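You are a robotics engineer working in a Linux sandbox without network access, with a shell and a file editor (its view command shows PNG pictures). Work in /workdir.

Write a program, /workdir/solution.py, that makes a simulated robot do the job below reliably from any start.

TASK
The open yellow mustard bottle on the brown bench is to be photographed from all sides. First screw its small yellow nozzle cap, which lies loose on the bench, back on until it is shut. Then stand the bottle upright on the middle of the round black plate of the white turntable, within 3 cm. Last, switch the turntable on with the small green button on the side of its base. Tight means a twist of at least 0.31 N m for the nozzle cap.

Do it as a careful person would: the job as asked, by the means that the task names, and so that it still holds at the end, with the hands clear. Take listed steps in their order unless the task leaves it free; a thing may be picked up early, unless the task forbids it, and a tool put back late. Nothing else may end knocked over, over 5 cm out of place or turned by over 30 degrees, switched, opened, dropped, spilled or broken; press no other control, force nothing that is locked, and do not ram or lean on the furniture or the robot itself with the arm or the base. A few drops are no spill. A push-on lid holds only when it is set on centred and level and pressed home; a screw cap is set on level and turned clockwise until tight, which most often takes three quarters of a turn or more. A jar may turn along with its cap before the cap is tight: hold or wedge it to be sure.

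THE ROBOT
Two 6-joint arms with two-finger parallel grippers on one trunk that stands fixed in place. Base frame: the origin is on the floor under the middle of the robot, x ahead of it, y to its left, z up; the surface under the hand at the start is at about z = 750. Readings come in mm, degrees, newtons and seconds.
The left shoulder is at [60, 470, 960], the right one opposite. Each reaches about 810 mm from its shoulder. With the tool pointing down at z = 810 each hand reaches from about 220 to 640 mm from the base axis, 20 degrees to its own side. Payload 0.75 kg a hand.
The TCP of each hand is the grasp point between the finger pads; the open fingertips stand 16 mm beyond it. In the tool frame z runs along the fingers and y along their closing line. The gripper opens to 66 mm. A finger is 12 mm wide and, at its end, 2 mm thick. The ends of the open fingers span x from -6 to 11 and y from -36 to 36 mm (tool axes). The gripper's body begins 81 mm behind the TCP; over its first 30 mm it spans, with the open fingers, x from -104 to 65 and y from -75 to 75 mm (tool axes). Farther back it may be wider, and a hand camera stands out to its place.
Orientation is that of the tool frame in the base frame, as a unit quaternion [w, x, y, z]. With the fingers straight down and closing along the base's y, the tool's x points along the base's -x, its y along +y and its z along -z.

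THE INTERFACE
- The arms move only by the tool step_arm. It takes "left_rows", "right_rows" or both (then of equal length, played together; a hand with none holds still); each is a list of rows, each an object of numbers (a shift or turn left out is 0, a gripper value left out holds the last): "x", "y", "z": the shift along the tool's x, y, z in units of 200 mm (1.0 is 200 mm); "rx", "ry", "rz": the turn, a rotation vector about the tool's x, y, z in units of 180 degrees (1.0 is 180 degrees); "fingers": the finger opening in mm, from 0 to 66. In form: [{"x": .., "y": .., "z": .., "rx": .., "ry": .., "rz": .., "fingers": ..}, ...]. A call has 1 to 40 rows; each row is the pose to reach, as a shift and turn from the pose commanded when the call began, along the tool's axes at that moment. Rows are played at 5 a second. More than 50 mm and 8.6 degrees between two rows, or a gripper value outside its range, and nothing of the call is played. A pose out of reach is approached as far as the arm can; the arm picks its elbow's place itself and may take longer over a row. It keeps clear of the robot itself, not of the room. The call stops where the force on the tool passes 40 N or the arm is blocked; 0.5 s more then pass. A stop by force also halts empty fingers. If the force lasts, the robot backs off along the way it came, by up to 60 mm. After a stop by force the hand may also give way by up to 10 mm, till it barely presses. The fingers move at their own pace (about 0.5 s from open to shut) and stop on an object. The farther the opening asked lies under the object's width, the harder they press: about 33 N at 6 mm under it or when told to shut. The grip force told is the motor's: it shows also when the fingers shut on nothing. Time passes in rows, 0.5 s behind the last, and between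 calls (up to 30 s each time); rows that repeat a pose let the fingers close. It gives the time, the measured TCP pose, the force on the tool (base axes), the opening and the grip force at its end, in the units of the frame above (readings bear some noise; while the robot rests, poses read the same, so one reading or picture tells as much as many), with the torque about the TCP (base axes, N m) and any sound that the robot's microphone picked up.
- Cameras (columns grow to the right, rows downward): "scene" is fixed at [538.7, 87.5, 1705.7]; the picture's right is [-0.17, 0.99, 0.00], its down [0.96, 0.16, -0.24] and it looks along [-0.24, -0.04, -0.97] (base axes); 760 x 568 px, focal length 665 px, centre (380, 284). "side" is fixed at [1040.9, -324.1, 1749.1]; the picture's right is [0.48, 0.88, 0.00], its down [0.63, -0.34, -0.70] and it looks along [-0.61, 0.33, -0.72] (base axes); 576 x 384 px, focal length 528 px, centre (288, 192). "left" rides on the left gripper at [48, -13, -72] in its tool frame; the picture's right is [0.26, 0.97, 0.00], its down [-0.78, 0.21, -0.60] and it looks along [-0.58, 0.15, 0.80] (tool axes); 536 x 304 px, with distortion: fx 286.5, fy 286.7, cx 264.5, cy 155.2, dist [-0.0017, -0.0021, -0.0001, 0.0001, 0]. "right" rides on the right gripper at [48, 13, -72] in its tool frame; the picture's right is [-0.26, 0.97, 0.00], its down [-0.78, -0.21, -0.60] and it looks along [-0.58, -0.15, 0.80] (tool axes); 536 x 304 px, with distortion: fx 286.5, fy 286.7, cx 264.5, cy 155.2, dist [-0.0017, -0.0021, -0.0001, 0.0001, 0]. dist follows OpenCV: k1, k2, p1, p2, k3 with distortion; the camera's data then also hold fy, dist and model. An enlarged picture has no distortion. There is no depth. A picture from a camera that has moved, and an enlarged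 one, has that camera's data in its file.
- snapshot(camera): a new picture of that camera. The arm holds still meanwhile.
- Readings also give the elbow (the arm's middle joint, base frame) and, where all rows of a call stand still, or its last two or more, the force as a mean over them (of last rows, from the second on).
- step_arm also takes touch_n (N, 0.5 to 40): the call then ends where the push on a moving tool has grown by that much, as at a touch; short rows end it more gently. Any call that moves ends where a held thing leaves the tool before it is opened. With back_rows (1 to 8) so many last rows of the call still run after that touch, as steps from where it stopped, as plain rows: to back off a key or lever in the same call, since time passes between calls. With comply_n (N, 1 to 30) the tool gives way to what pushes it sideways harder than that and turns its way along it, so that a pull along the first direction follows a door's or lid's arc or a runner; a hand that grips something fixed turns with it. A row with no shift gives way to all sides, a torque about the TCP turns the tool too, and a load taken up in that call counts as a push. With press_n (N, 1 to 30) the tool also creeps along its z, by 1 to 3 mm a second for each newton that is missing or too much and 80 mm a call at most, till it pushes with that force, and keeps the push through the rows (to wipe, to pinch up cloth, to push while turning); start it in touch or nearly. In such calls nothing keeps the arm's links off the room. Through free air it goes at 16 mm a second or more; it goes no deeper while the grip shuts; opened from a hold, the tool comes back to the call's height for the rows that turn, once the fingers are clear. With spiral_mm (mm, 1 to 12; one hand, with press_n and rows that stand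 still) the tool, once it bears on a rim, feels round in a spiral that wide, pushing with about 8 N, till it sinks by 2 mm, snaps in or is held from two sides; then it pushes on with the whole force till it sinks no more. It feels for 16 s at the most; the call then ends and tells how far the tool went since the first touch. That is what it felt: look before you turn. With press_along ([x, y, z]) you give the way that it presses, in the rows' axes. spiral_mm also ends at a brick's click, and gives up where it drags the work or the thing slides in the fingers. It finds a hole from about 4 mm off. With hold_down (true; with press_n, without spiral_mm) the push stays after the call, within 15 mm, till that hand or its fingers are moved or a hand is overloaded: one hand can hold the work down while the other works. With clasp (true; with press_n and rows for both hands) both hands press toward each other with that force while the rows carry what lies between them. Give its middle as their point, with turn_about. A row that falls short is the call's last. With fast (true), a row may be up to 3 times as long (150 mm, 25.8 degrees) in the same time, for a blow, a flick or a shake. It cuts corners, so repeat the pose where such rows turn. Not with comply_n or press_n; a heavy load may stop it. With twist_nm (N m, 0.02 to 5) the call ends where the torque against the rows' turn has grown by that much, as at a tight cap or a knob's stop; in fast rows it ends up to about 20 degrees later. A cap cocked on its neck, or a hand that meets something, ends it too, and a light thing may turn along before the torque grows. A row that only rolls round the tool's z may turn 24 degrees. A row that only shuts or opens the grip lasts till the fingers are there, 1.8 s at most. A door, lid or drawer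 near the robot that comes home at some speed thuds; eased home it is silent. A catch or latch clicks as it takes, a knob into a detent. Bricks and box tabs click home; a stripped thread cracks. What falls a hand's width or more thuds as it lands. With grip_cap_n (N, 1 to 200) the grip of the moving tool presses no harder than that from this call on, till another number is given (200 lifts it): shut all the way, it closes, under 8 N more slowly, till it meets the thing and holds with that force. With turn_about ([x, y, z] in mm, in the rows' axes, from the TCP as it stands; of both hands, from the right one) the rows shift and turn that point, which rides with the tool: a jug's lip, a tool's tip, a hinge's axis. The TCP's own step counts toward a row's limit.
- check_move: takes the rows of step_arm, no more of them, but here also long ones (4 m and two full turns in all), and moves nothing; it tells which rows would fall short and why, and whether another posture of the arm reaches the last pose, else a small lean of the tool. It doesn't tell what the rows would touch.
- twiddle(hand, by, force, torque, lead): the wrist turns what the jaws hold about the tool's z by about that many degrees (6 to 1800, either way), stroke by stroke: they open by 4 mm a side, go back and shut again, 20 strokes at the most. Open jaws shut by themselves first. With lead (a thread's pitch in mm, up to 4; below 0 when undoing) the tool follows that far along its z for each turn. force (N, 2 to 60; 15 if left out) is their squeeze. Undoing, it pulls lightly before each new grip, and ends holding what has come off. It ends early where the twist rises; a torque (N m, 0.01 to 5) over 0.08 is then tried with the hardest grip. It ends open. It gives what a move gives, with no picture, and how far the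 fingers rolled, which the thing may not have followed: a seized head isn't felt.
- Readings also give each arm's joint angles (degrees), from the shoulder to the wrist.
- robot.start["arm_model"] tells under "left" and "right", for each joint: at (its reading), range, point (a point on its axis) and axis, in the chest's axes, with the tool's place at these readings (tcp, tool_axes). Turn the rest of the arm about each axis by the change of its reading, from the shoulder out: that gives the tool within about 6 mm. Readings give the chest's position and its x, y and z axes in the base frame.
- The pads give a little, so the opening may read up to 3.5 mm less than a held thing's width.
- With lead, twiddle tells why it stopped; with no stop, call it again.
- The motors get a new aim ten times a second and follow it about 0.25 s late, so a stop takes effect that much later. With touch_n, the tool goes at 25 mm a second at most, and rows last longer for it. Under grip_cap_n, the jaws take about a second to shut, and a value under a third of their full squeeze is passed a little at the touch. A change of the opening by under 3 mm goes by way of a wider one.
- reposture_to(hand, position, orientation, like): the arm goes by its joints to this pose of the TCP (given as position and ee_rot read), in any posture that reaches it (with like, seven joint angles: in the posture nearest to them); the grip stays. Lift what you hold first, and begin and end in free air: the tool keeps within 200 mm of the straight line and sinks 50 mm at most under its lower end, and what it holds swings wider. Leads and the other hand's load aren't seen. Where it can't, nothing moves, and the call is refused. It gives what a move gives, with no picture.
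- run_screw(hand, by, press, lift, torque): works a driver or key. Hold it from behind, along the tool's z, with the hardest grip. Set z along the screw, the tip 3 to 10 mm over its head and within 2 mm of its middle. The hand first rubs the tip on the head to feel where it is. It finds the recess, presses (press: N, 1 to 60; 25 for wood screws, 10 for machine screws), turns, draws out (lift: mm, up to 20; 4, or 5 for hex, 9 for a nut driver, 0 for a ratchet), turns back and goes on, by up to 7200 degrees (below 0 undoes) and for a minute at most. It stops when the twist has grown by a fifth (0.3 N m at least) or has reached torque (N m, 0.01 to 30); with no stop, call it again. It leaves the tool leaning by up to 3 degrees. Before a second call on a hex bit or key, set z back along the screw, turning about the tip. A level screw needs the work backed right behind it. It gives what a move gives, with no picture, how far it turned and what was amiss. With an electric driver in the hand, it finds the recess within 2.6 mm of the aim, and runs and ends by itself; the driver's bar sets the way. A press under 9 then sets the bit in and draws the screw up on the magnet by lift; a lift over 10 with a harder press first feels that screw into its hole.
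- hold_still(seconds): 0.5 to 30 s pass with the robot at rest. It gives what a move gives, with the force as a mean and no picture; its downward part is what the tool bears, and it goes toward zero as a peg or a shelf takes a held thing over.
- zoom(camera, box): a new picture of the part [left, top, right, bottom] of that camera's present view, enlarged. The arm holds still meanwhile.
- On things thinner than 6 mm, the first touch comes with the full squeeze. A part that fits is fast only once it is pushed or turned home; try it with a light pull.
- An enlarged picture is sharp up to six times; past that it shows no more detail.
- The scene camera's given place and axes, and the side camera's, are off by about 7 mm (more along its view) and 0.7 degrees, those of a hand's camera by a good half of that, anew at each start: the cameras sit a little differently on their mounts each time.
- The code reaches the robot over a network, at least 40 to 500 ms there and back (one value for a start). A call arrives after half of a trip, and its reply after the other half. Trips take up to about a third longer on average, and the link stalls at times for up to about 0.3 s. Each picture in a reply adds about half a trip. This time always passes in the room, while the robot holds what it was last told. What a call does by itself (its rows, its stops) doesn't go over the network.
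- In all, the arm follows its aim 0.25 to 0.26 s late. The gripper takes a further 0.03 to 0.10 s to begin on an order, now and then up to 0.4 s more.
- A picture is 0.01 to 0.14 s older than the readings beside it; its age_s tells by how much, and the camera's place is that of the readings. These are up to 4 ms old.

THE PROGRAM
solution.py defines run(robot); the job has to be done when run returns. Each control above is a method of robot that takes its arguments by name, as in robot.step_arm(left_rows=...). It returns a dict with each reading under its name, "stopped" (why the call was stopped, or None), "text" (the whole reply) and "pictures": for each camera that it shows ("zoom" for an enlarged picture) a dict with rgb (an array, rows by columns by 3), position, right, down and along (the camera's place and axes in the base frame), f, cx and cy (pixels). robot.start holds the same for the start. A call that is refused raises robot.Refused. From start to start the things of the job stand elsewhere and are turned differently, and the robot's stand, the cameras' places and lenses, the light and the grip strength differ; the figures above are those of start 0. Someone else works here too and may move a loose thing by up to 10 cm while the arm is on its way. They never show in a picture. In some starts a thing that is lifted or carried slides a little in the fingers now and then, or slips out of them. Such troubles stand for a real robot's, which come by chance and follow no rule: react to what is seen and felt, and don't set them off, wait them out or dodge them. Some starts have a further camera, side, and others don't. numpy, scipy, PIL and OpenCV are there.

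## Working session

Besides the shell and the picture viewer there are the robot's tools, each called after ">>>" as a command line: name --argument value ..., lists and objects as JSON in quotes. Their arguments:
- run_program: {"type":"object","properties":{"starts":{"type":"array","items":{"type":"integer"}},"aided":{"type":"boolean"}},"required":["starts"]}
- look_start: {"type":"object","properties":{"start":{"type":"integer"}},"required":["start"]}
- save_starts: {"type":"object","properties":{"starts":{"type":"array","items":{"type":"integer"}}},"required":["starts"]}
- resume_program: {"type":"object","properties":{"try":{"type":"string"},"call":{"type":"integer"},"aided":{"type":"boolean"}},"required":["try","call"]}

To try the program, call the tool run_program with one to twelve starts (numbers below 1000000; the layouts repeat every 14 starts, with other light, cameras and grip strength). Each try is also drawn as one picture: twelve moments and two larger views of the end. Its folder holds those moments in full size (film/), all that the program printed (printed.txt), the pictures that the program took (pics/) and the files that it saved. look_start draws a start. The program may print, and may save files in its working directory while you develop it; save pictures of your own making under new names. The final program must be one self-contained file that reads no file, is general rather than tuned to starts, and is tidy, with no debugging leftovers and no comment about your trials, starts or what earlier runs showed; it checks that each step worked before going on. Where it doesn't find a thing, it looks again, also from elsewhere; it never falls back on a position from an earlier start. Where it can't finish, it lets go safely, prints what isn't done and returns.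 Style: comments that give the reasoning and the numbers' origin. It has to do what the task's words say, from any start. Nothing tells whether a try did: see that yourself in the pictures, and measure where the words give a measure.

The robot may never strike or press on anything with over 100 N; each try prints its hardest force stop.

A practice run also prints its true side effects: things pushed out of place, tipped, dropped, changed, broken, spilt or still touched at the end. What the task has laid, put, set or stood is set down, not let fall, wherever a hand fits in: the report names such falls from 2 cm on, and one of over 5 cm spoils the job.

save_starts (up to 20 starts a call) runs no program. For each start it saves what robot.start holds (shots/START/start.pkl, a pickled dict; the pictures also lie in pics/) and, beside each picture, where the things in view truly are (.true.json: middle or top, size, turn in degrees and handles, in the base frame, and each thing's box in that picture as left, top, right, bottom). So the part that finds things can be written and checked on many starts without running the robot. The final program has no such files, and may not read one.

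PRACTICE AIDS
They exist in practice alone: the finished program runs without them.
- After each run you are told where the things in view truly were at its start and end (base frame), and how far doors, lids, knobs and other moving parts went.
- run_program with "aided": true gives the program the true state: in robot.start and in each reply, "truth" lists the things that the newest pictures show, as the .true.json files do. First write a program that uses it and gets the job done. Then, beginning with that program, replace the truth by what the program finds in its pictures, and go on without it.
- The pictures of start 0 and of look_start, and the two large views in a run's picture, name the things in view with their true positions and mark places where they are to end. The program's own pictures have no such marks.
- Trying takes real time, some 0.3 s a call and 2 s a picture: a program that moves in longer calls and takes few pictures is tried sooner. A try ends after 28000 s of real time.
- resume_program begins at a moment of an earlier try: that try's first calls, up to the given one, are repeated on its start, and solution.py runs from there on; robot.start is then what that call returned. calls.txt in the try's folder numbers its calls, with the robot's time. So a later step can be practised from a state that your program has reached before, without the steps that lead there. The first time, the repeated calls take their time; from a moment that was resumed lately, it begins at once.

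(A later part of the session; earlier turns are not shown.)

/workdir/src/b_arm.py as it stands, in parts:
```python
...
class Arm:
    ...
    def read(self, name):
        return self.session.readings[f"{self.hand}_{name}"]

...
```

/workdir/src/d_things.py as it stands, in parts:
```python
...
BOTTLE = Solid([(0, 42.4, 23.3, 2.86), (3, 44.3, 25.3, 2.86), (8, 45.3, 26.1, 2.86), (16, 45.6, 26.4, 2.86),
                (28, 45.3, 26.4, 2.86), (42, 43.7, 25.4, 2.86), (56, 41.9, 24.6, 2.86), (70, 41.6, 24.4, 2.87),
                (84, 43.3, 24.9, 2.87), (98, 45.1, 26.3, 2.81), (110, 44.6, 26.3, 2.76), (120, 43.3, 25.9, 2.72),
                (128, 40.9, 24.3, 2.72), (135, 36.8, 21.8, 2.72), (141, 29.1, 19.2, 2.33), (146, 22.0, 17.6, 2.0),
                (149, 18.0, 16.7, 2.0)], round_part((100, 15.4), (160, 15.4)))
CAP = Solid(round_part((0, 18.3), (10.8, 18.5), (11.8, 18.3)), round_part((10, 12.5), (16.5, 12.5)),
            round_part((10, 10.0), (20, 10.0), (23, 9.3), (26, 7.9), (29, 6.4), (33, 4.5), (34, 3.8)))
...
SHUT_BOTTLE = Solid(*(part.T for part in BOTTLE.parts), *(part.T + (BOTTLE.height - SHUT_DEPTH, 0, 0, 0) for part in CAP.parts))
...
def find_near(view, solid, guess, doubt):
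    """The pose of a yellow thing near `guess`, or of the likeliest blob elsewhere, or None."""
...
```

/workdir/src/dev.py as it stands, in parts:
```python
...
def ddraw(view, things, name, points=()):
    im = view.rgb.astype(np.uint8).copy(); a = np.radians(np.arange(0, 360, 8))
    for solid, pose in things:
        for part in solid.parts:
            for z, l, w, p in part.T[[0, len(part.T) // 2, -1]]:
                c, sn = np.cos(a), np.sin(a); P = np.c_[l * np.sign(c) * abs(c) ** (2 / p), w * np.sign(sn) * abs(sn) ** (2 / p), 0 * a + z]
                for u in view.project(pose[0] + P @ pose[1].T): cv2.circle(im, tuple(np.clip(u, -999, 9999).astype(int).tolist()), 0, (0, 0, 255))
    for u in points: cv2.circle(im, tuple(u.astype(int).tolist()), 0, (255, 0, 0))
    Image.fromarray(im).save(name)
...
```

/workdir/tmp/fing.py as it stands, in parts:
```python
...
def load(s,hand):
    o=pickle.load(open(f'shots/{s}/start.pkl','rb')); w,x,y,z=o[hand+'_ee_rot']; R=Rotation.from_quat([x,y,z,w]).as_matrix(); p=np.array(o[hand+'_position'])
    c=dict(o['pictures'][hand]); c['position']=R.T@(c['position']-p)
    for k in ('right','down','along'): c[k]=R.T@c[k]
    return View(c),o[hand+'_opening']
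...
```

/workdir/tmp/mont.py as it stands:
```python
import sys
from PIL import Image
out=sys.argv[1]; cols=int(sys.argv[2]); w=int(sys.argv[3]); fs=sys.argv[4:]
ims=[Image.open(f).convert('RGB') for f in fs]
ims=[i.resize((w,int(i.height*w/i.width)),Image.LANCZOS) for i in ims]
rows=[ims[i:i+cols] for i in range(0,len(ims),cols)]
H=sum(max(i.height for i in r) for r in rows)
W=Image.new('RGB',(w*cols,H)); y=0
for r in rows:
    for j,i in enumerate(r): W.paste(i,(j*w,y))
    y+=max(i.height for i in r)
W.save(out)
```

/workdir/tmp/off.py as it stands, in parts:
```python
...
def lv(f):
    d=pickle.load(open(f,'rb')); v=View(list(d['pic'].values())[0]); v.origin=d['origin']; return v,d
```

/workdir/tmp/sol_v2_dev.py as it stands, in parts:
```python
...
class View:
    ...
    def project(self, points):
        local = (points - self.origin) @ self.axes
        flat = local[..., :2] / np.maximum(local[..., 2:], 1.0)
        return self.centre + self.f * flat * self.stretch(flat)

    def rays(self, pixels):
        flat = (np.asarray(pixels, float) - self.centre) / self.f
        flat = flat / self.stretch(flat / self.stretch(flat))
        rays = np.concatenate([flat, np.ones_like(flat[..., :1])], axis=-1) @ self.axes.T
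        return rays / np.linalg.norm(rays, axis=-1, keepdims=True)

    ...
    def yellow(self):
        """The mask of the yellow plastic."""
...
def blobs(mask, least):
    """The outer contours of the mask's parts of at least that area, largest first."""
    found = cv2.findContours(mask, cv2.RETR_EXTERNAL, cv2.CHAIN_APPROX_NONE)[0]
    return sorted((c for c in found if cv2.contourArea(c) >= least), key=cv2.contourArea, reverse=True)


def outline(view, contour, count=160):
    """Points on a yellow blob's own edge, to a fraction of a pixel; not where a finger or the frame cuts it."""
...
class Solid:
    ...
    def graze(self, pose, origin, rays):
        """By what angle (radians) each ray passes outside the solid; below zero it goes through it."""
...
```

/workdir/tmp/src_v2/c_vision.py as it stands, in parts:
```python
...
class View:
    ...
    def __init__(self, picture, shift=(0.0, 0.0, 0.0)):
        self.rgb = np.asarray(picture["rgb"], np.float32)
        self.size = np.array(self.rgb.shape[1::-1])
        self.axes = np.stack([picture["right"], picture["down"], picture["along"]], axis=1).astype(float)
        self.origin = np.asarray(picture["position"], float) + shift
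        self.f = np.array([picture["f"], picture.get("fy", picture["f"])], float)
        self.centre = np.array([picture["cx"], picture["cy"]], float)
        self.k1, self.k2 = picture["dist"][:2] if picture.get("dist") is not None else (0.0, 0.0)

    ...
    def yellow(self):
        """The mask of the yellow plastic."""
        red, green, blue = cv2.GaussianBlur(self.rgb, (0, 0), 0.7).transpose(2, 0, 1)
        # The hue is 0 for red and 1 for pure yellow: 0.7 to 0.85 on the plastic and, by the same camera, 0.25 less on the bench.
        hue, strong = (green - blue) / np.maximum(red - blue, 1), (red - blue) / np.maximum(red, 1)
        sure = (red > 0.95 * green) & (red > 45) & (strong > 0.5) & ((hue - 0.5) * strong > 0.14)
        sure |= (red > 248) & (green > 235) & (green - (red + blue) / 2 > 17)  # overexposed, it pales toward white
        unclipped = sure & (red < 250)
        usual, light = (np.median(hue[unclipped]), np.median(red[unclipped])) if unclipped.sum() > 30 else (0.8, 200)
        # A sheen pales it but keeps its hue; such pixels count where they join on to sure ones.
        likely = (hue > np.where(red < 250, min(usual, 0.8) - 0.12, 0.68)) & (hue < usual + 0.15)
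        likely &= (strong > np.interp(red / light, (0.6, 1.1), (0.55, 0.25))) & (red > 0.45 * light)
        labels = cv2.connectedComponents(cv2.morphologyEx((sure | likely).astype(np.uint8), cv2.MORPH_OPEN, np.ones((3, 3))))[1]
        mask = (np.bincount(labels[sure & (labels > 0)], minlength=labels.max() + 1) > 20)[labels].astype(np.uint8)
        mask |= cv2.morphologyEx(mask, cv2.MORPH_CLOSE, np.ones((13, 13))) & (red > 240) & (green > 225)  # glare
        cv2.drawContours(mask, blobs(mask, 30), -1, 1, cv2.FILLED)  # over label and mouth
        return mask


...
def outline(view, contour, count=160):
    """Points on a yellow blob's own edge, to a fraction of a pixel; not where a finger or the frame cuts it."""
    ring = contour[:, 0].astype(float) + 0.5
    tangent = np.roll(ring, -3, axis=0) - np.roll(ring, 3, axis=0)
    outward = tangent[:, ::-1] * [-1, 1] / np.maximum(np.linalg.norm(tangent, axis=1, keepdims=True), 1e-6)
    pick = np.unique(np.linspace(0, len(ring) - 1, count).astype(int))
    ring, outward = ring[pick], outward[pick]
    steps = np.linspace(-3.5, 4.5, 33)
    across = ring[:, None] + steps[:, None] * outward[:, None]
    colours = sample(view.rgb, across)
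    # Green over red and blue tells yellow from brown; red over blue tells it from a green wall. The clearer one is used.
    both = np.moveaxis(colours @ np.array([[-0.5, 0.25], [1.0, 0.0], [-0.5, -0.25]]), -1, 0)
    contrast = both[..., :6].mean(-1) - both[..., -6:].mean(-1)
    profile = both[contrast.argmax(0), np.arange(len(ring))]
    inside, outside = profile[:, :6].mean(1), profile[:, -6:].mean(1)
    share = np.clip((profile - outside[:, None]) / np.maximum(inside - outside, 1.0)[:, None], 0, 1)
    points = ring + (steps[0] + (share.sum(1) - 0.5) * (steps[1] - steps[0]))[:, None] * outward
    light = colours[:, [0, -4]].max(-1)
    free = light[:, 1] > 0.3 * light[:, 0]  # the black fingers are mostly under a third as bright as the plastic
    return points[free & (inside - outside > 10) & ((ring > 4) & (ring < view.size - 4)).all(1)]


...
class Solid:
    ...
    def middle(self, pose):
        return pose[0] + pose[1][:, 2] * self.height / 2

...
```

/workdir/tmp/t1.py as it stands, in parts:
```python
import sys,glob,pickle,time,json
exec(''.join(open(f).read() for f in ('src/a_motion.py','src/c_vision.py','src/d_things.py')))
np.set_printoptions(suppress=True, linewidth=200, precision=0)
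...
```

```bash
cd /workdir; cat tmp/off.py; cat tmp/an6.py; ls runs/035_start108 | head -30; python3 tmp/mont.py tmp/v.png 2 700 runs/035_start108/f072.png runs/035_start108/f107.png
```

```text
import sys,glob,pickle,time,json,os
exec(''.join(open(f).read() for f in sorted(glob.glob('/workdir/src/[a-g]_*.py'))))
exec(open('/workdir/src/dev.py').read().replace("open('log.txt', 'w', buffering=1)","sys.stdout"))
def lv(f):
    d=pickle.load(open(f,'rb')); v=View(list(d['pic'].values())[0]); v.origin=d['origin']; return v,d
exec(open('/workdir/tmp/off.py').read())
import random; random.seed(int(sys.argv[1]))
fs=sys.argv[2:] or random.sample([f for f in glob.glob('runs/02[2-9]*/f*.pkl')+glob.glob('runs/032*/f*.pkl')],20)
ims=[]
for f in fs:
    v,d=lv(f); im=v.rgb.astype(np.uint8).copy()
    for blob in blobs(v.yellow,100):
        cv2.drawContours(im,[blob],-1,(0,0,255))
    im=cv2.resize(im,(400,227),interpolation=cv2.INTER_AREA); cv2.putText(im,f[5:-4],(2,222),0,0.4,(0,255,255)); ims.append(im)
while len(ims)%4: ims.append(ims[0]*0)
Image.fromarray(np.vstack([np.hstack(ims[i:i+4]) for i in range(0,len(ims),4)])).save('tmp/v.png')
calls.txt
f005.pkl
f005.png
f008.pkl
f008.png
f010.pkl
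f010.png
f012.pkl
f012.png
f014.pkl
f014.png
f019.pkl
f019.png
f022.pkl
f022.png
f029.pkl
f029.png
f045.pkl
f045.png
f048.pkl
f048.png
f050.pkl
f050.png
f052.pkl
f052.png
f057.pkl
f057.png
f059.pkl
f059.png
f061.pkl
```

View /workdir/tmp/v.png

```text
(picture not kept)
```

```bash
cd /workdir; cat > tmp/q1.py <<'E'
exec(open('/workdir/tmp/off.py').read())
v,d=lv('runs/035_start108/f072.pkl')
x0,y0=265,60
c=v.rgb[y0:y0+65,x0:x0+60].astype(np.uint8); m=v.yellow[y0:y0+65,x0:x0+60]*255
Image.fromarray(np.hstack([cv2.resize(c,None,fx=8,fy=8,interpolation=0),cv2.resize(np.dstack([m]*3),None,fx=8,fy=8,interpolation=0)])).save('tmp/v.png')
print(v.rgb[62:122:2,295].astype(int).tolist())
print(v.rgb[98,266:324:2].astype(int).tolist())
print(d['guess'], v.project(d['guess'][0]))
for b in blobs(v.yellow,50): print(cv2.contourArea(b), b[:,0].mean(0), len(outline(v,b)))
E
python3 tmp/q1.py
```

```text
[[208, 156, 94], [192, 139, 78], [181, 131, 62], [196, 154, 44], [206, 167, 30], [212, 184, 70], [228, 223, 178], [225, 233, 225], [223, 232, 220], [224, 229, 178], [218, 218, 127], [226, 230, 169], [226, 231, 178], [219, 221, 124], [222, 224, 117], [224, 230, 139], [224, 233, 160], [223, 232, 166], [223, 232, 169], [223, 232, 172], [225, 234, 174], [223, 232, 180], [223, 232, 207], [222, 233, 223], [222, 233, 226], [222, 232, 223], [227, 233, 213], [227, 212, 163], [210, 166, 99], [218, 169, 101]]
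[[209, 155, 91], [188, 136, 75], [180, 138, 79], [226, 217, 178], [224, 232, 208], [226, 232, 203], [215, 210, 149], [228, 222, 151], [217, 205, 108], [222, 212, 96], [226, 227, 121], [224, 230, 134], [223, 232, 145], [222, 231, 154], [222, 231, 164], [223, 232, 174], [222, 231, 179], [222, 233, 182], [224, 233, 184], [223, 233, 181], [224, 234, 173], [222, 231, 165], [223, 232, 181], [223, 233, 205], [223, 232, 222], [229, 233, 219], [218, 197, 154], [211, 168, 103], [216, 169, 102]]
(array([ 329.3, -135.7,  750. ]), array([[ 0.6, -0.8,  0. ],
       [ 0.8,  0.6, -0. ],
       [-0. ,  0. ,  1. ]])) [285.2 105.3]
3426.0 [408.6 219.8] 151
271.0 [291.5  75.5] 102
```

View /workdir/tmp/v.png

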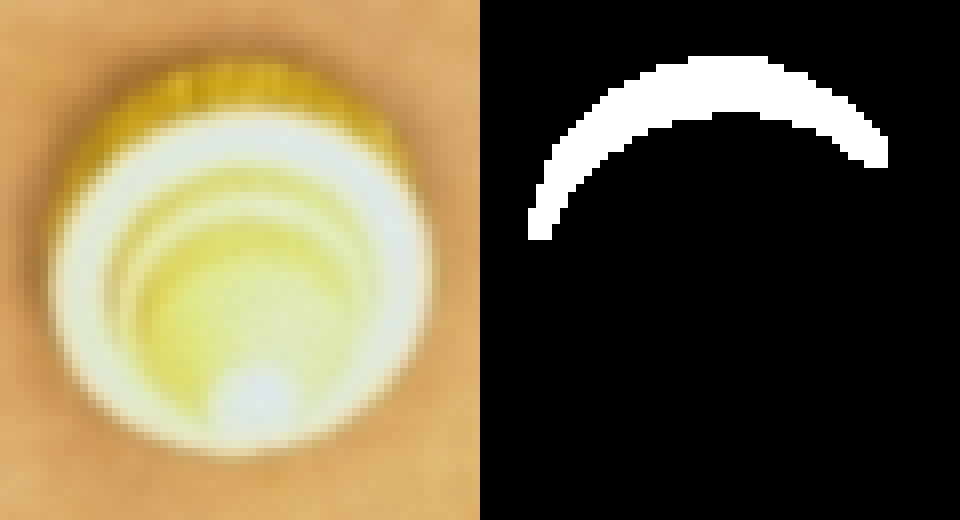

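```bash
cd /workdir; cat > tmp/q2.py <<'E'
exec(open('/workdir/tmp/off.py').read())
for r in sorted(glob.glob('runs/03[45]_*'))[::2]+['runs/035_start108']:
    S={}
    for f in sorted(glob.glob(r+'/f*.pkl')):
        d=pickle.load(open(f,'rb')); cam,p=list(d['pic'].items())[0]
        im=cv2.GaussianBlur(np.asarray(p['rgb'],np.float32),(0,0),1.5).reshape(-1,3)
        S.setdefault(cam,[]).append(np.percentile(im,99.9,axis=0))
    print(r[5:], ' | '.join(f"{c} min {np.min(s,0).round().astype(int)} med {np.median(s,0).round().astype(int)} max {np.max(s,0).round().astype(int)}" for c,s in S.items() if c in('right','scene')))
E
python3 tmp/q2.py; python3 - <<'E'
import pickle,glob,numpy as np,cv2
for f in sorted(glob.glob('/workdir/runs/035_start108/f*.pkl'))[:24]:
    d=pickle.load(open(f,'rb')); cam,p=list(d['pic'].items())[0]
    im=cv2.GaussianBlur(np.asarray(p['rgb'],np.float32),(0,0),1.5).reshape(-1,3)
    print(f[-8:],cam,np.percentile(im,[99.9,99,97],axis=0).round().astype(int).tolist(), im.mean(0).round())
E
```

```text
034_start0 scene min [255 255 255] med [255 255 255] max [255 255 255] | right min [239 227 103] med [254 255 255] max [255 255 255]
034_start10 scene min [255 255 255] med [255 255 255] max [255 255 255] | right min [235 191  83] med [255 237 227] max [255 255 250]
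034_start12 scene min [255 255 254] med [255 255 254] max [255 255 255] | right min [247 215  85] med [255 245 229] max [255 255 255]
034_start4 scene min [231 244 247] med [231 245 247] max [231 245 247] | right min [251 225 111] med [255 255 255] max [255 255 255]
034_start6 scene min [255 255 255] med [255 255 255] max [255 255 255] | right min [225 196  86] med [255 251 248] max [255 255 255]
035_start100 scene min [238 237 237] med [239 238 238] max [239 239 239] | right min [247 223 125] med [255 255 254] max [255 255 255]
035_start102 scene min [252 255 255] med [252 255 255] max [253 255 255] | right min [251 233 110] med [255 255 255] max [255 255 255]
035_start104 scene min [238 232 230] med [239 234 231] max [239 234 231] | right min [227 194  80] med [250 246 235] max [255 255 255]
035_start106 scene min [255 255 250] med [255 255 251] max [255 255 251] | right min [229 192  98] med [255 255 255] max [255 255 255]
035_start108 scene min [255 255 251] med [255 255 251] max [255 255 253] | right min [205 212 212] med [223 231 228] max [243 252 255]
035_start110 scene min [255 255 255] med [255 255 255] max [255 255 255] | right min [254 220  86] med [255 255 255] max [255 255 255]
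035_start108 scene min [255 255 251] med [255 255 251] max [255 255 253] | right min [205 212 212] med [223 231 228] max [243 252 255]
f005.pkl scene [[255, 255, 253], [255, 255, 249], [255, 255, 246]] [152. 125.  96.]
f008.pkl right [[220, 227, 233], [218, 225, 230], [217, 222, 224]] [133. 111.  75.]
f010.pkl right [[223, 228, 233], [222, 225, 230], [220, 221, 218]] [134. 110.  69.]
f012.pkl right [[243, 247, 253], [242, 245, 250], [241, 240, 236]] [164. 133.  77.]
f014.pkl right [[217, 222, 227], [217, 219, 223], [216, 213, 205]] [157. 129.  68.]
f019.pkl right [[224, 233, 238], [224, 227, 218], [223, 224, 174]] [171. 147.  71.]
f022.pkl right [[223, 232, 238], [223, 230, 233], [222, 224, 190]] [168. 146.  74.]
f029.pkl right [[215, 217, 222], [214, 210, 210], [214, 203, 149]] [144. 125.  63.]
f045.pkl scene [[255, 255, 251], [255, 254, 245], [255, 252, 242]] [148. 121.  93.]
f048.pkl right [[211, 219, 224], [211, 217, 218], [210, 212, 215]] [132. 108.  73.]
f050.pkl right [[231, 240, 240], [231, 240, 211], [230, 237, 189]] [156. 130.  88.]
f052.pkl right [[219, 228, 228], [218, 227, 198], [218, 225, 177]] [148. 123.  82.]
f057.pkl left [[255, 255, 255], [255, 255, 255], [255, 255, 255]] [126. 115.  91.]
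f059.pkl left [[230, 228, 233], [226, 227, 232], [225, 226, 231]] [112. 101.  78.]
f061.pkl left [[245, 245, 250], [243, 244, 249], [242, 243, 248]] [124. 109.  80.]
f063.pkl left [[255, 255, 255], [254, 255, 255], [253, 254, 255]] [133. 113.  75.]
f072.pkl right [[224, 232, 228], [223, 222, 199], [221, 185, 137]] [154. 124.  82.]
f080.pkl scene [[255, 255, 251], [255, 254, 245], [255, 252, 242]] [148. 121.  93.]
f083.pkl right [[226, 234, 240], [225, 231, 233], [224, 227, 230]] [141. 116.  78.]
f085.pkl right [[243, 252, 251], [242, 251, 225], [241, 249, 198]] [165. 138.  93.]
f087.pkl right [[207, 215, 214], [206, 215, 186], [206, 213, 167]] [140. 117.  78.]
f092.pkl left [[246, 247, 248], [242, 242, 247], [240, 241, 246]] [116. 106.  84.]
f094.pkl left [[255, 255, 255], [255, 255, 255], [255, 255, 255]] [129. 116.  90.]
f096.pkl left [[232, 231, 236], [229, 230, 235], [228, 229, 234]] [117. 102.  76.]
```

```bash
cd /workdir; for d in runs/03[245]_*; do echo -n "${d:5} "; grep -o 'T \(before closing\|closed 3[0-9.]*\) noz \[[^]]*\] y[-0-9.]* t[0-9]* | mus \[[^]]*\]' $d/log.txt | sed 's/\.0//g; s/T before closing/b/; s/T closed 3[0-9.]*/c/; s/ y[-0-9]* t[0-9]*//; s/, [0-9]*\]/]/g; s/noz //; s/ | mus //; s/ //g' | head -3 | tr '\n' ' '; echo; done | sort -t t -k3 -n | cut -c1-120; cat runs/035_start109/log.txt | sed -n 16,40p | cut -c1-150
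```

```text
034_start0 b[400,-98][573,27] b[400,-98][297,15] c[400,-97][298,12] 
034_start1 b[299,-230][444,-171] b[299,-230][296,-17] c[301,-231][297,-19] 
032_start2 b[400,-100][510,-114] b[400,-100][295,12] c[402,-100][296,10] 
034_start3 b[350,-188][420,56] b[350,-188][401,-71] c[351,-187][402,-74] 
034_start4 b[400,-99][563,-51] b[400,-99][297,0] b[400,-99][300,-21] 
034_start5 b[308,-130][370,26] b[308,-130][334,-13] c[310,-131][335,-16] 
034_start6 b[400,-245][389,-147] b[400,-245][283,-54] c[399,-244][286,-58] 
032_start7 b[287,-180][391,-55] b[287,-180][309,-5] c[286,-180][309,-7] 
034_start8 b[353,-230][453,-168] b[353,-230][288,-13] c[354,-231][291,-16] 
032_start9 b[400,-235][327,-112] b[400,-235][341,-58] c[400,-235][344,-60] 
034_start10 b[319,-130][316,-46] b[319,-130][320,7] c[320,-131][321,4] 
034_start11 b[341,-230][484,-122] b[341,-230][312,-56] c[342,-231][312,-59] 
034_start12 b[417,-230][378,-150] b[417,-230][304,-110] b[417,-230][294,-113] 
032_start13 b[351,-180][377,12] b[351,-180][389,-41] c[355,-178][392,-43] 
035_start100 b[400,-100][510,-114] b[400,-100][288,9] c[395,-103][288,7] 
035_start101 b[350,-188][420,56] b[350,-188][381,-60] c[351,-186][382,-62] 
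035_start102 b[400,-99][563,-51] b[400,-99][287,23] c[399,-99][288,21] 
035_start103 b[308,-130][370,26] b[308,-130][353,-7] c[308,-130][353,-9] 
035_start104 b[400,-245][389,-147] b[400,-245][348,-96] c[401,-246][350,-98] 
035_start105 b[287,-180][391,-55] b[287,-180][297,5] c[286,-181][297,3] 
035_start106 b[353,-230][453,-168] b[353,-230][286,-5] c[354,-232][287,-7] 
035_start107 b[400,-235][327,-112] b[400,-235][334,-42] c[400,-234][336,-44] 
035_start108 b[319,-130][316,-46] b[319,-130][303,10] b[319,-130][305,8] 
035_start109 b[341,-230][484,-122] b[341,-230][326,-81] c[339,-233][327,-84] 
035_start110 b[417,-230][378,-150] b[417,-230][307,-100] b[417,-230][294,-103] 
035_start111 b[351,-180][377,12] b[351,-180][381,-37] c[350,-181][382,-40] 
[14]      steer [ 1.7 -0.9  0.1] [0.4 0.1 0.3]
[15]    mv r [ 440.1 -117.8  848.7] err [-2.   1.2  1.1] [-0.  -0.1  0.2] q [ 52  29  97 -42  39  84] 66.0 
[16]     fit bottle [1.0, 0.81] [ 472.8 -115.9  747.1] up [ 1.7 -2.2] hd -2
[17]    mv r [ 478.  -121.6  849. ] err [-0.1 -2.6  0.1] [-0.2  0.3  0.1] q [ 48  33  90 -39  40  77] 66.0 
[18]    T before closing noz [341.0, -230.0, 767.0] y180.0 t0 | mus [484.0, -122.0, 830.0] y180.0 t0 [-143. -108.  -63.]
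[20]    T closed 53.7 noz [341.0, -230.0, 767.0] y180.0 t0 | mus [485.0, -125.0, 830.0] y179.0 t1 [-144. -105.  -63.]
[21]     fit bottle [0.46] [ 474.9 -112.5  748.7] up [ 0.4 -4.3] hd -2
[21]    in-hand [0.3 0.5 1.5] 53.7
[22]    mv r [ 480.9 -121.2  884. ] err [1.1 0.3 4.9] [ 0.5 -0.4 -0.6] q [ 48  30  88 -36  44  74] 52.1 
[23]    T lifted noz [341.0, -230.0, 767.0] y180.0 t0 | mus [481.0, -125.0, 831.0] y-179.0 t2 [-140. -105.  -64.]
[24]     fit bottle [0.84, 0.46] [ 473.3 -118.3  750.5] up [ 0.1 -1.2] hd -1
[24]    in-hand [ -2.9  -1.6 -31.5] 52.1
[25]    mv r [ 456.3 -112.9  885.3] err [0.7 0.2 2.1] [ 0.  -0.5 -0.2] q [ 48  25  97 -32  32  58] 52.1 
[26]    mv r [ 431.4 -103.9  887. ] err [1.1 1.  4.6] [ 0.4 -0.5  0.3] q [ 47  21 103 -17  23  30] 52.1 
[27]    mv r [406.6 -95.8 887.7] err [1.6 1.  6.2] [ 0.5 -0.9  0.2] q [ 46  19 107   9  21 -10] 52.1 
[28]    mv r [380.9 -88.8 886.7] err [ 1.3 -0.1  6. ] [ 0.4 -0.5  0.2] q [ 45  18 107  31  26 -45] 52.1 
[29]    mv r [358.  -78.7 885.8] err [3.7 1.8 5.9] [ 0.8 -0.2 -0.7] q [ 44  19 106  40  34 -67] 52.0 
[30]    mv r [331.7 -70.7 885.2] err [2.7 1.7 6.1] [ 0.9 -0.5  0.2] q [ 45  21 103  42  44 -83] 52.0 
[31]    T carried noz [341.0, -230.0, 767.0] y180.0 t0 | mus [330.0, -78.0, 830.0] y-75.0 t0 [  11. -152.  -63.]
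[32]     fit bottle [0.94, 0.52] [333.3 -75.9 751.5] up [-0.7 -1.2] hd -259
[32]    in-hand [  2.1  -2.1 -31.6] 52.0
[33]      down [331.7 -69.7 885.1] 0.8 [0.7, -6.7, 22.9] [ 0.9  1.9  0.4 -0.6 -0.2  0.3] 
[34]      down [332.2 -68.5 885. ] 6.7 [-1.4, -9.1, 27.0] [ 0.9  2.4  0.6 -0.6 -0.7 -0.1] 
[35]      down [333.5 -66.4 884. ] 11.7 [-0.4, -9.7, 31.6] [ 0.9  2.9  0.8 -0.8 -0.7 -0. ] 
[36]      down [334.  -64.2 884. ] 17.7 [1.3, -8.6, 35.8] [ 0.8  3.5  0.9 -1.2 -0.7 -0. ] 
```

```bash
cd /workdir; for d in runs/03[245]_*; do echo -n "${d:5} "; grep -h 'in hand' $d/log.txt | sed 's/  */ /g' | cut -c1-70 | tr '\n' ' '; echo; done | sort -t t -k3 -n | paste - - | cut -c1-170; grep -n -B3 -A12 'T lifted' runs/032_start2/log.txt | sed -n '18,45p' | cut -c1-150; ls tmp/*.py | tr '\n' ' '
```

```text
034_start0 [92] in hand [ 2.4 -0.3 17.7] [ 0. 0.4 -57. ] 	034_start1 [90] in hand [ 2.4 -0.4 15.6] [ -0.2 -0.8 -57. ] 
032_start2 [98] in hand [ 1.2 0.7 17.1] [ -0.3 -1.3 -57. ] 	034_start3 [98] in hand [ 2.6 0.2 18.1] [ -0.9 -0.2 -57. ] 
034_start4 [147] in hand [ 3. -1. 17.2] [ -0.1 -0.5 -57. ] 	034_start5 [100] in hand [ 2. -0.9 17.5] [ 0.1 0.2 -57. ] 
034_start6 [88] in hand [ 3.1 -0.7 17.3] [ -0.8 0.1 -57. ] 	032_start7 [93] in hand [ 3.3 -0.5 16.7] [ 0. 1. -57.] 
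034_start8 [89] in hand [ 0.1 -0.3 17. ] [ 0.4 0.6 -57. ] 	032_start9 [112] in hand [-0. -1.1 19.6] [ 0.1 0.2 -57. ] 
034_start10 [88] in hand [ 0. -0.5 17.4] [ 0.2 -0.2 -57. ] 	034_start11 [87] in hand [ 1.5 0.5 17.6] [ -0.2 0.3 -57. ] 
034_start12 [130] in hand [ 2.8 -1.2 18.6] [ -0.8 0.3 -57. ] 	032_start13 [113] in hand [ 2.1 -1.2 18. ] [ 0.2 0.3 -57. ] 
035_start100 [103] in hand [-0.3 0. 16.6] [ 0.4 0.8 -57. ] 	035_start101 [96] in hand [ 2.3 1.2 19.1] [ -0.2 0.1 -57. ] 
035_start102 [97] in hand [ 2.3 2.5 17.8] [ -0.4 0.4 -57. ] 	035_start103 [86] in hand [ 3.3 -0. 22.3] [ -0.9 0. -57. ] 
035_start104 [96] in hand [ 2.6 -1.1 16.7] [ -0. -0.3 -57. ] 	035_start105 [94] in hand [ 1.9 2.1 17.3] [ 0.1 -0. -57. ] 
035_start106 [86] in hand [ 0.7 -0.9 14.9] [ 0.6 -2. -57. ] 	035_start107 [97] in hand [ 1.4 0.6 16. ] [ 0.2 0.4 -57. ] 
035_start108 	035_start109 [95] in hand [ 2.5 1. 15.6] [ 0.1 -0.5 -57. ] 
035_start110 [156] in hand [ 2.2 0.5 17.8] [ -0.3 0.2 -57. ] 	035_start111 [86] in hand [ 1.3 2. 16.7] [ 0.1 -0.8 -57. ] 
188-[191]    mv l [289.2   6.1 874. ] err [ 1.2 -1.6  9.3] [-0.5 -1.2 -0.1] q [  52   25  110   87   33 -120] 53.3 
189-[192]    mv l [288.1   8.6 887. ] err [ 0.1  0.9 -7.7] [0.6 0.6 0.2] q [  51   23  110   81   34 -112] 53.3 
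190-[193]    mv l [288.1   7.5 924.2] err [ 0.1 -0.2 -0.5] [ 0.   0.1 -0.1] q [  51   18  108   73   35 -103] 53.3 
191:[194]    T lifted noz [295.0, 11.0, 969.0] y82.0 t2 | mus [293.0, 12.0, 880.0] y-101.0 t2 [ 2. -1. 89.]
192-[195]    mv l [317.5  30.8 929.2] err [0.1 0.4 4.9] [-0.3 -0.7  0. ] q [  46   18  107   71   40 -105] 53.3 
193-[196]    mv l [345.7  54.2 924.6] err [-1.1  1.   0.2] [ 0.   0.3 -0.3] q [  40   20  105   68   46 -107] 53.3 
194-[197]    mv l [375.8  75.5 923.9] err [-0.3 -0.6 -0.6] [-0.2 -0.1  0.4] q [  35   22  103   66   50 -108] 53.3 
195-[198]    mv l [405.8  98.7 924.7] err [ 0.4 -0.2  0.2] [ 0.3 -0.1  0. ] q [  30   24   98   63   55 -108] 53.3 
196-[199]    mv l [435.5 121.7 923.6] err [ 0.7 -0.1 -1. ] [ 0.1 -0.1 -0.4] q [  26   27   93   60   61 -109] 53.2 
197-[200]    mv l [463.2 145.1 925. ] err [-0.9  0.5  0.3] [-0.  -0.1  0.3] q [  22   30   88   58   65 -110] 53.2 
198-[201]    T carried noz [469.0, 149.0, 972.0] y76.0 t1 | mus [468.0, 148.0, 883.0] y-106.0 t1 [ 1.  1. 89.]
199-[202]     fit bottle [0.68, 0.7] [468.6 126.8 832.7] up [ 0.9 -0.8] hd -102
200-[202] centre [470.5 137.  797. ] [468.6 126.8 832.7]
201-[203]    mv l [463.5 156.1 919.8] err [-0.1 -0.5 -5.2] [ 0.   0.4 -0.3] q [  20   30   89   58   66 -111] 53.2 
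202-[204]     fit bottle [0.78, 0.79] [467.6 138.8 828.9] up [ 1.7 -1.6] hd -103
203-[204] centre [470.4 137.1 797. ] [467.6 138.8 828.9]
tmp/an1.py tmp/an2.py tmp/an3.py tmp/an4.py tmp/an5.py tmp/an6.py tmp/e1.py tmp/e10.py tmp/e11.py tmp/e12.py tmp/e13.py tmp/e14.py tmp/e15.py tmp/e16.py tmp/e17.py tmp/e2.py tmp/e3.py tmp/e4.py tmp/e5.py tmp/e6.py tmp/e7.py tmp/e8.py tmp/e9.py tmp/fing.py tmp/fing2.py tmp/lib0.py tmp/mont.py tmp/off.py tmp/plat.py tmp/q1.py tmp/q2.py tmp/res.py tmp/shape1.py tmp/shape3.py tmp/slides.py tmp/sol_v1_dev.py tmp/sol_v2_dev.py tmp/summ.py tmp/t1.py tmp/t2.py tmp/t3.py 
```

```bash
cd /workdir; python3 - <<'E'
import re
p='src/c_vision.py'; s=open(p).read()
s=s.replace('''        self.rgb = np.asarray(picture["rgb"], np.float32)
        self.size''','''        rgb = np.asarray(picture["rgb"], np.float32)
        # A camera's white lies anywhere from 200 to 255; the brightest red is made 255, so that overexposure always looks the same.
        self.rgb = rgb * np.float32(255 / max(np.percentile(cv2.GaussianBlur(rgb[..., 0], (0, 0), 1.5), 99.9), 170))
        self.size''')
s=s.replace('''        mask |= cv2.morphologyEx(mask, cv2.MORPH_CLOSE, np.ones((13, 13))) & (red > 240) & (green > 225)  # glare
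''','''        # White is glare on the plastic in narrow gaps of the mask, and wherever the mask makes up much of its border.
        white = (red > 240) & (green > 225)
        count, labels = cv2.connectedComponents((white & (mask == 0)).astype(np.uint8))
        border = (cv2.dilate(labels.astype(np.float32), np.ones((5, 5))) * (labels == 0)).astype(int).ravel()
        glare = np.bincount(border, mask.ravel(), count) > 0.4 * np.bincount(border, minlength=count)
        mask |= white & (glare[labels] | cv2.morphologyEx(mask, cv2.MORPH_CLOSE, np.ones((13, 13))))
''')
s=s.replace('''    # Green over red and blue tells yellow from brown; red over blue tells it from a green wall. The clearer one is used.
    both = np.moveaxis(colours @ np.array([[-0.5, 0.25], [1.0, 0.0], [-0.5, -0.25]]), -1, 0)
    contrast = both[..., :6].mean(-1) - both[..., -6:].mean(-1)
    profile = both[contrast.argmax(0), np.arange(len(ring))]
''','''    # Green over red and blue tells yellow from brown, red over blue yellow from a green wall, blue over red glare
    # from brown. The clearest of the three is used.
    mixes = np.moveaxis(colours @ np.array([[-0.5, 0.25, -0.2], [1.0, 0.0, 0.0], [-0.5, -0.25, 0.2]]), -1, 0)
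    contrast = mixes[..., :6].mean(-1) - mixes[..., -6:].mean(-1)
    profile = mixes[contrast.argmax(0), np.arange(len(ring))]
''')
open(p,'w').write(s)
s=open('src/dev.py').read()
s=s.replace("im = view.rgb.astype(np.uint8).copy()","im = view.rgb.clip(0, 255).astype(np.uint8)").replace("view.rgb.astype(np.uint8)","view.rgb.clip(0, 255).astype(np.uint8)")
open('src/dev.py','w').write(s)
s=open('tmp/an6.py').read().replace("v.rgb.astype(np.uint8).copy()","v.rgb.clip(0,255).astype(np.uint8)"); open('tmp/an6.py','w').write(s)
E
cat > tmp/reg.py <<'E'
# regression of find_near on stored pictures: reg.py glob...
exec(open('/workdir/tmp/off.py').read())
from multiprocessing import Pool
cv2.setNumThreads(1)
def dfit(*a): pass
def one(f):
    v,d=lv(f)
    if 'solid' not in d: return None
    s=[BOTTLE,CAP,SHUT_BOTTLE][d['solid']]; p=find_near(v,s,d['guess'],d['doubt']); o=d['found']
    if p is None or o is None: return (f,d['solid'],'new',p is not None,'old',o is not None) if (p is None)!=(o is None) or p is None else (f,0.0)
    e=s.middle(p)-s.middle(o[1])
    return (f,float(np.linalg.norm(e))) if np.linalg.norm(e)<2.5 else (f,d['solid'],e.round(1),round(o[0],2))
fs=sorted(f for g in sys.argv[1:] for f in glob.glob(f'runs/{g}*/f*.pkl'))
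with Pool(os.cpu_count()) as P: R=[r for r in P.map(one,fs,8) if r]
print(len(R), 'median', np.median([r[1] for r in R if len(r)==2]))
for r in R:
    if len(r)>2: print(r[0][5:-4],*r[1:])
E
nproc; time python3 tmp/reg.py 034 035
```

```text
2
723 median 0.049784105857812434
034_start0/f027 0 new False old True
034_start10/f170 2 new True old False
034_start12/f206 2 new False old False
034_start12/f214 2 new False old False
034_start4/f081 0 new False old False
034_start4/f084 0 new False old False
034_start5/f029 0 new False old False
034_start6/f019 0 new False old False
034_start6/f165 2 [0.2 1.  3.8] 0.91
034_start6/f179 2 [-0.2  0.9  2.5] 0.74
034_start8/f020 0 new False old True
034_start8/f075 1 [ 0.6  0.4 -2.8] 0.65
035_start100/f199 2 new False old False
035_start101/f186 2 new False old False
035_start104/f183 2 new False old False
035_start106/f173 2 [-0.2  1.2  5.7] 0.89
035_start106/f181 2 [-0.2  0.4  2.8] 0.97
035_start108/f072 1 new True old False
035_start108/f092 0 [-0.3  3.  -0.2] 0.74
035_start108/f107 1 new True old False
035_start108/f142 1 new True old False
035_start108/f162 0 [-0.9  4.6 -1.4] 0.78
035_start108/f177 1 new True old False
035_start108/f197 0 [-0.6  3.5 -1.3] 0.81
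035_start108/f212 1 new True old False
035_start108/f247 1 new True old False
035_start108/f267 0 [ 0.3 -2.5  0.9] 0.96
035_start108/f282 1 new True old False
035_start108/f317 1 new True old False
035_start108/f352 1 new True old False
035_start108/f372 0 [-0.3  3.  -0.9] 0.72
035_start108/f387 1 new True old False
035_start108/f407 0 [-0.6  4.9 -1.6] 0.94
035_start108/f422 1 new True old False
035_start108/f457 1 new True old False
035_start110/f240 2 new True old False
035_start110/f253 2 [-0.8 -0.2  6. ] 0.69
035_start111/f057 0 [ 1.9 -2.9  4. ] 0.54
real	0m46.175s
user	1m29.631s
sys	0m0.672s
```

```bash
cd /workdir; python3 tmp/an6.py 1 runs/035_start108/f072.pkl runs/035_start108/f092.pkl runs/035_start108/f162.pkl runs/034_start0/f027.pkl runs/034_start8/f020.pkl runs/034_start8/f075.pkl runs/034_start12/f206.pkl runs/034_start4/f081.pkl runs/034_start5/f029.pkl runs/034_start6/f019.pkl runs/035_start100/f199.pkl runs/035_start101/f186.pkl runs/035_start104/f183.pkl runs/035_start106/f173.pkl runs/035_start110/f253.pkl runs/035_start111/f057.pkl
```

```text
(no output)
```

View /workdir/tmp/v.png

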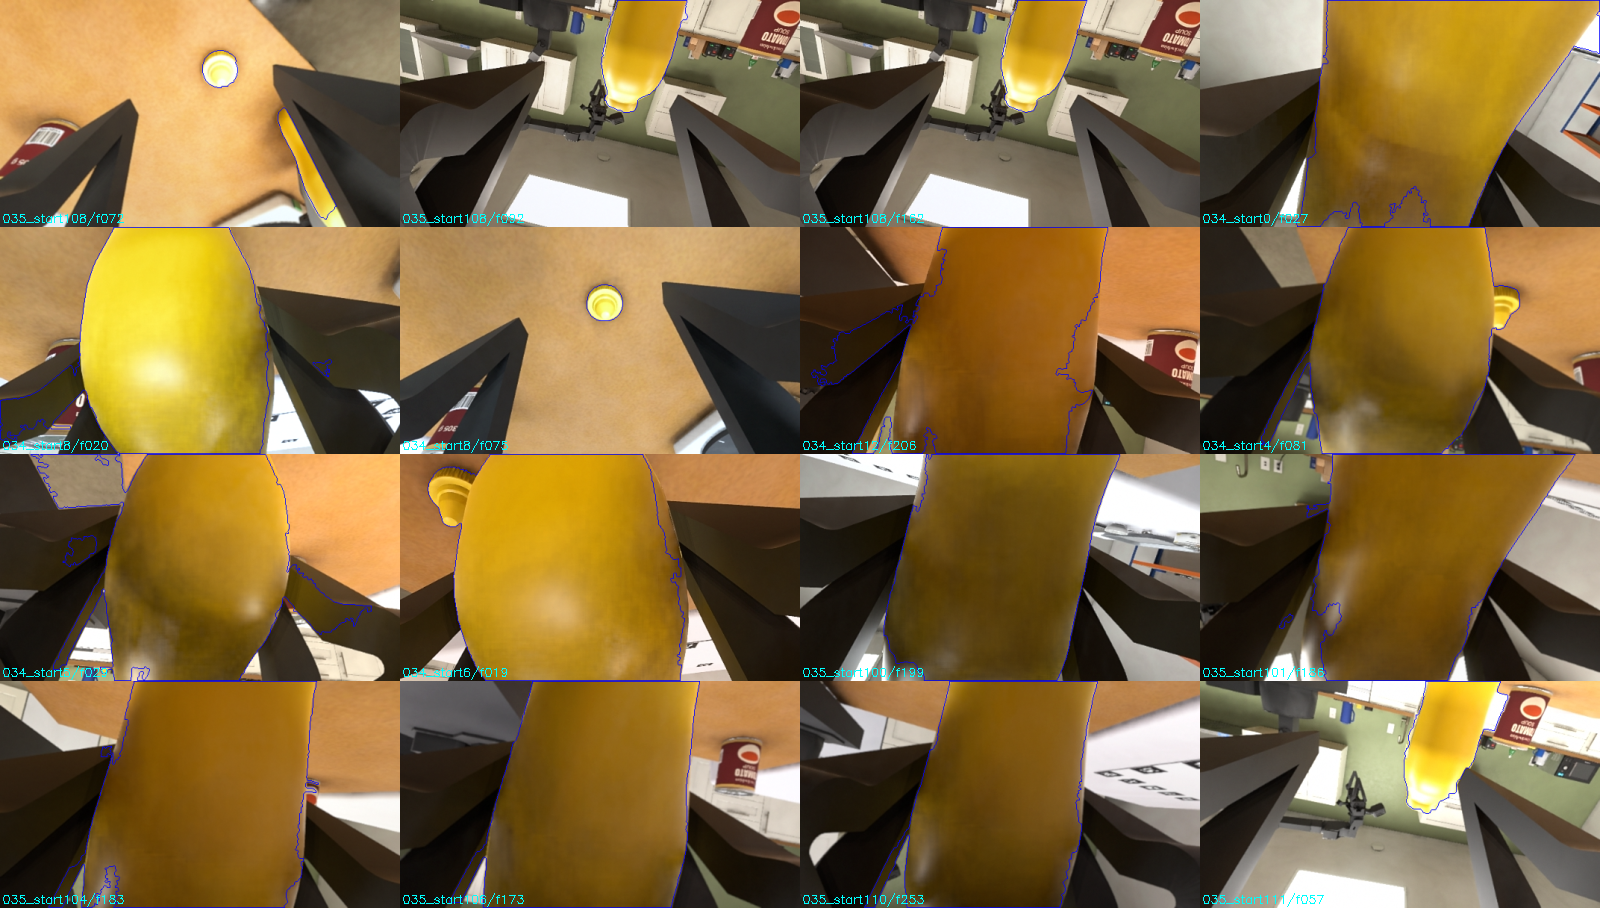

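```bash
cd /workdir; cat > tmp/q3.py <<'E'
src=open('/workdir/tmp/off.py').read()
exec(src.replace("open(f).read() for","open(f).read().replace('        mask |= white &','        self.dbg=(np.bincount(border, mask.ravel(), count)/np.maximum(np.bincount(border, minlength=count),1), np.bincount(labels.ravel()), labels)\\n        mask |= white &') for"))
from collections import defaultdict
R=defaultdict(list)
for f in sorted(glob.glob('runs/03[45]*/f*.pkl')):
    v,d=lv(f)
    if not d.get('found'): 
        if d.get('solid')!=1: continue
    s=[BOTTLE,CAP,SHUT_BOTTLE][d['solid']]; pose=d['found'][1] if d['found'] else find_near(v,s,d['guess'],d['doubt'])
    v.yellow; sh,n,lab=v.dbg
    for i in np.nonzero((sh>0.25)&(n>40))[0]:
        if i==0: continue
        r,c=np.nonzero(lab==i); k=slice(None,None,max(1,len(r)//60))
        g=s.graze(pose,v.origin,v.rays(np.c_[c,r][k]+0.5))*v.f[0]
        if np.min(g)<4: R[(d['solid']==1, np.mean(g<0.5)>0.6)].append(round(sh[i],2))
for k,x in R.items(): print('cap' if k[0] else 'bottle','inside' if k[1] else 'outside',np.histogram(x,[0.25,0.3,0.35,0.4,0.45,0.5,0.55,0.6,0.7,0.8,1.01])[0])
E
cd /workdir; python3 tmp/q3.py | grep -v '^\[0\]'; rm -f f000.*
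```

```text
Traceback (most recent call last):
  File "/workdir/tmp/q3.py", line 9, in <module>
    s=[BOTTLE,CAP,SHUT_BOTTLE][d['solid']]; pose=d['found'][1] if d['found'] else find_near(v,s,d['guess'],d['doubt'])
                                                                                  ~~~~~~~~~^^^^^^^^^^^^^^^^^^^^^^^^^^^
  File "<string>", line 492, in find_near
  File "<string>", line 43, in dfit
KeyError: 'last'
```

```bash
cd /workdir; sed -i 's/^from collections/def dfit(*a): pass\nfrom collections/' tmp/q3.py; python3 tmp/q3.py; rm -f f000.*
```

```text
bottle inside [ 12   6   4   8   5  27  26  36  18 164]
bottle outside [27 31 34 23 10  5  9  2  0  0]
cap inside [ 0  0  0  0  0  0  1  4 13  4]
cap outside [1 0 0 0 0 0 0 0 0 0]
```

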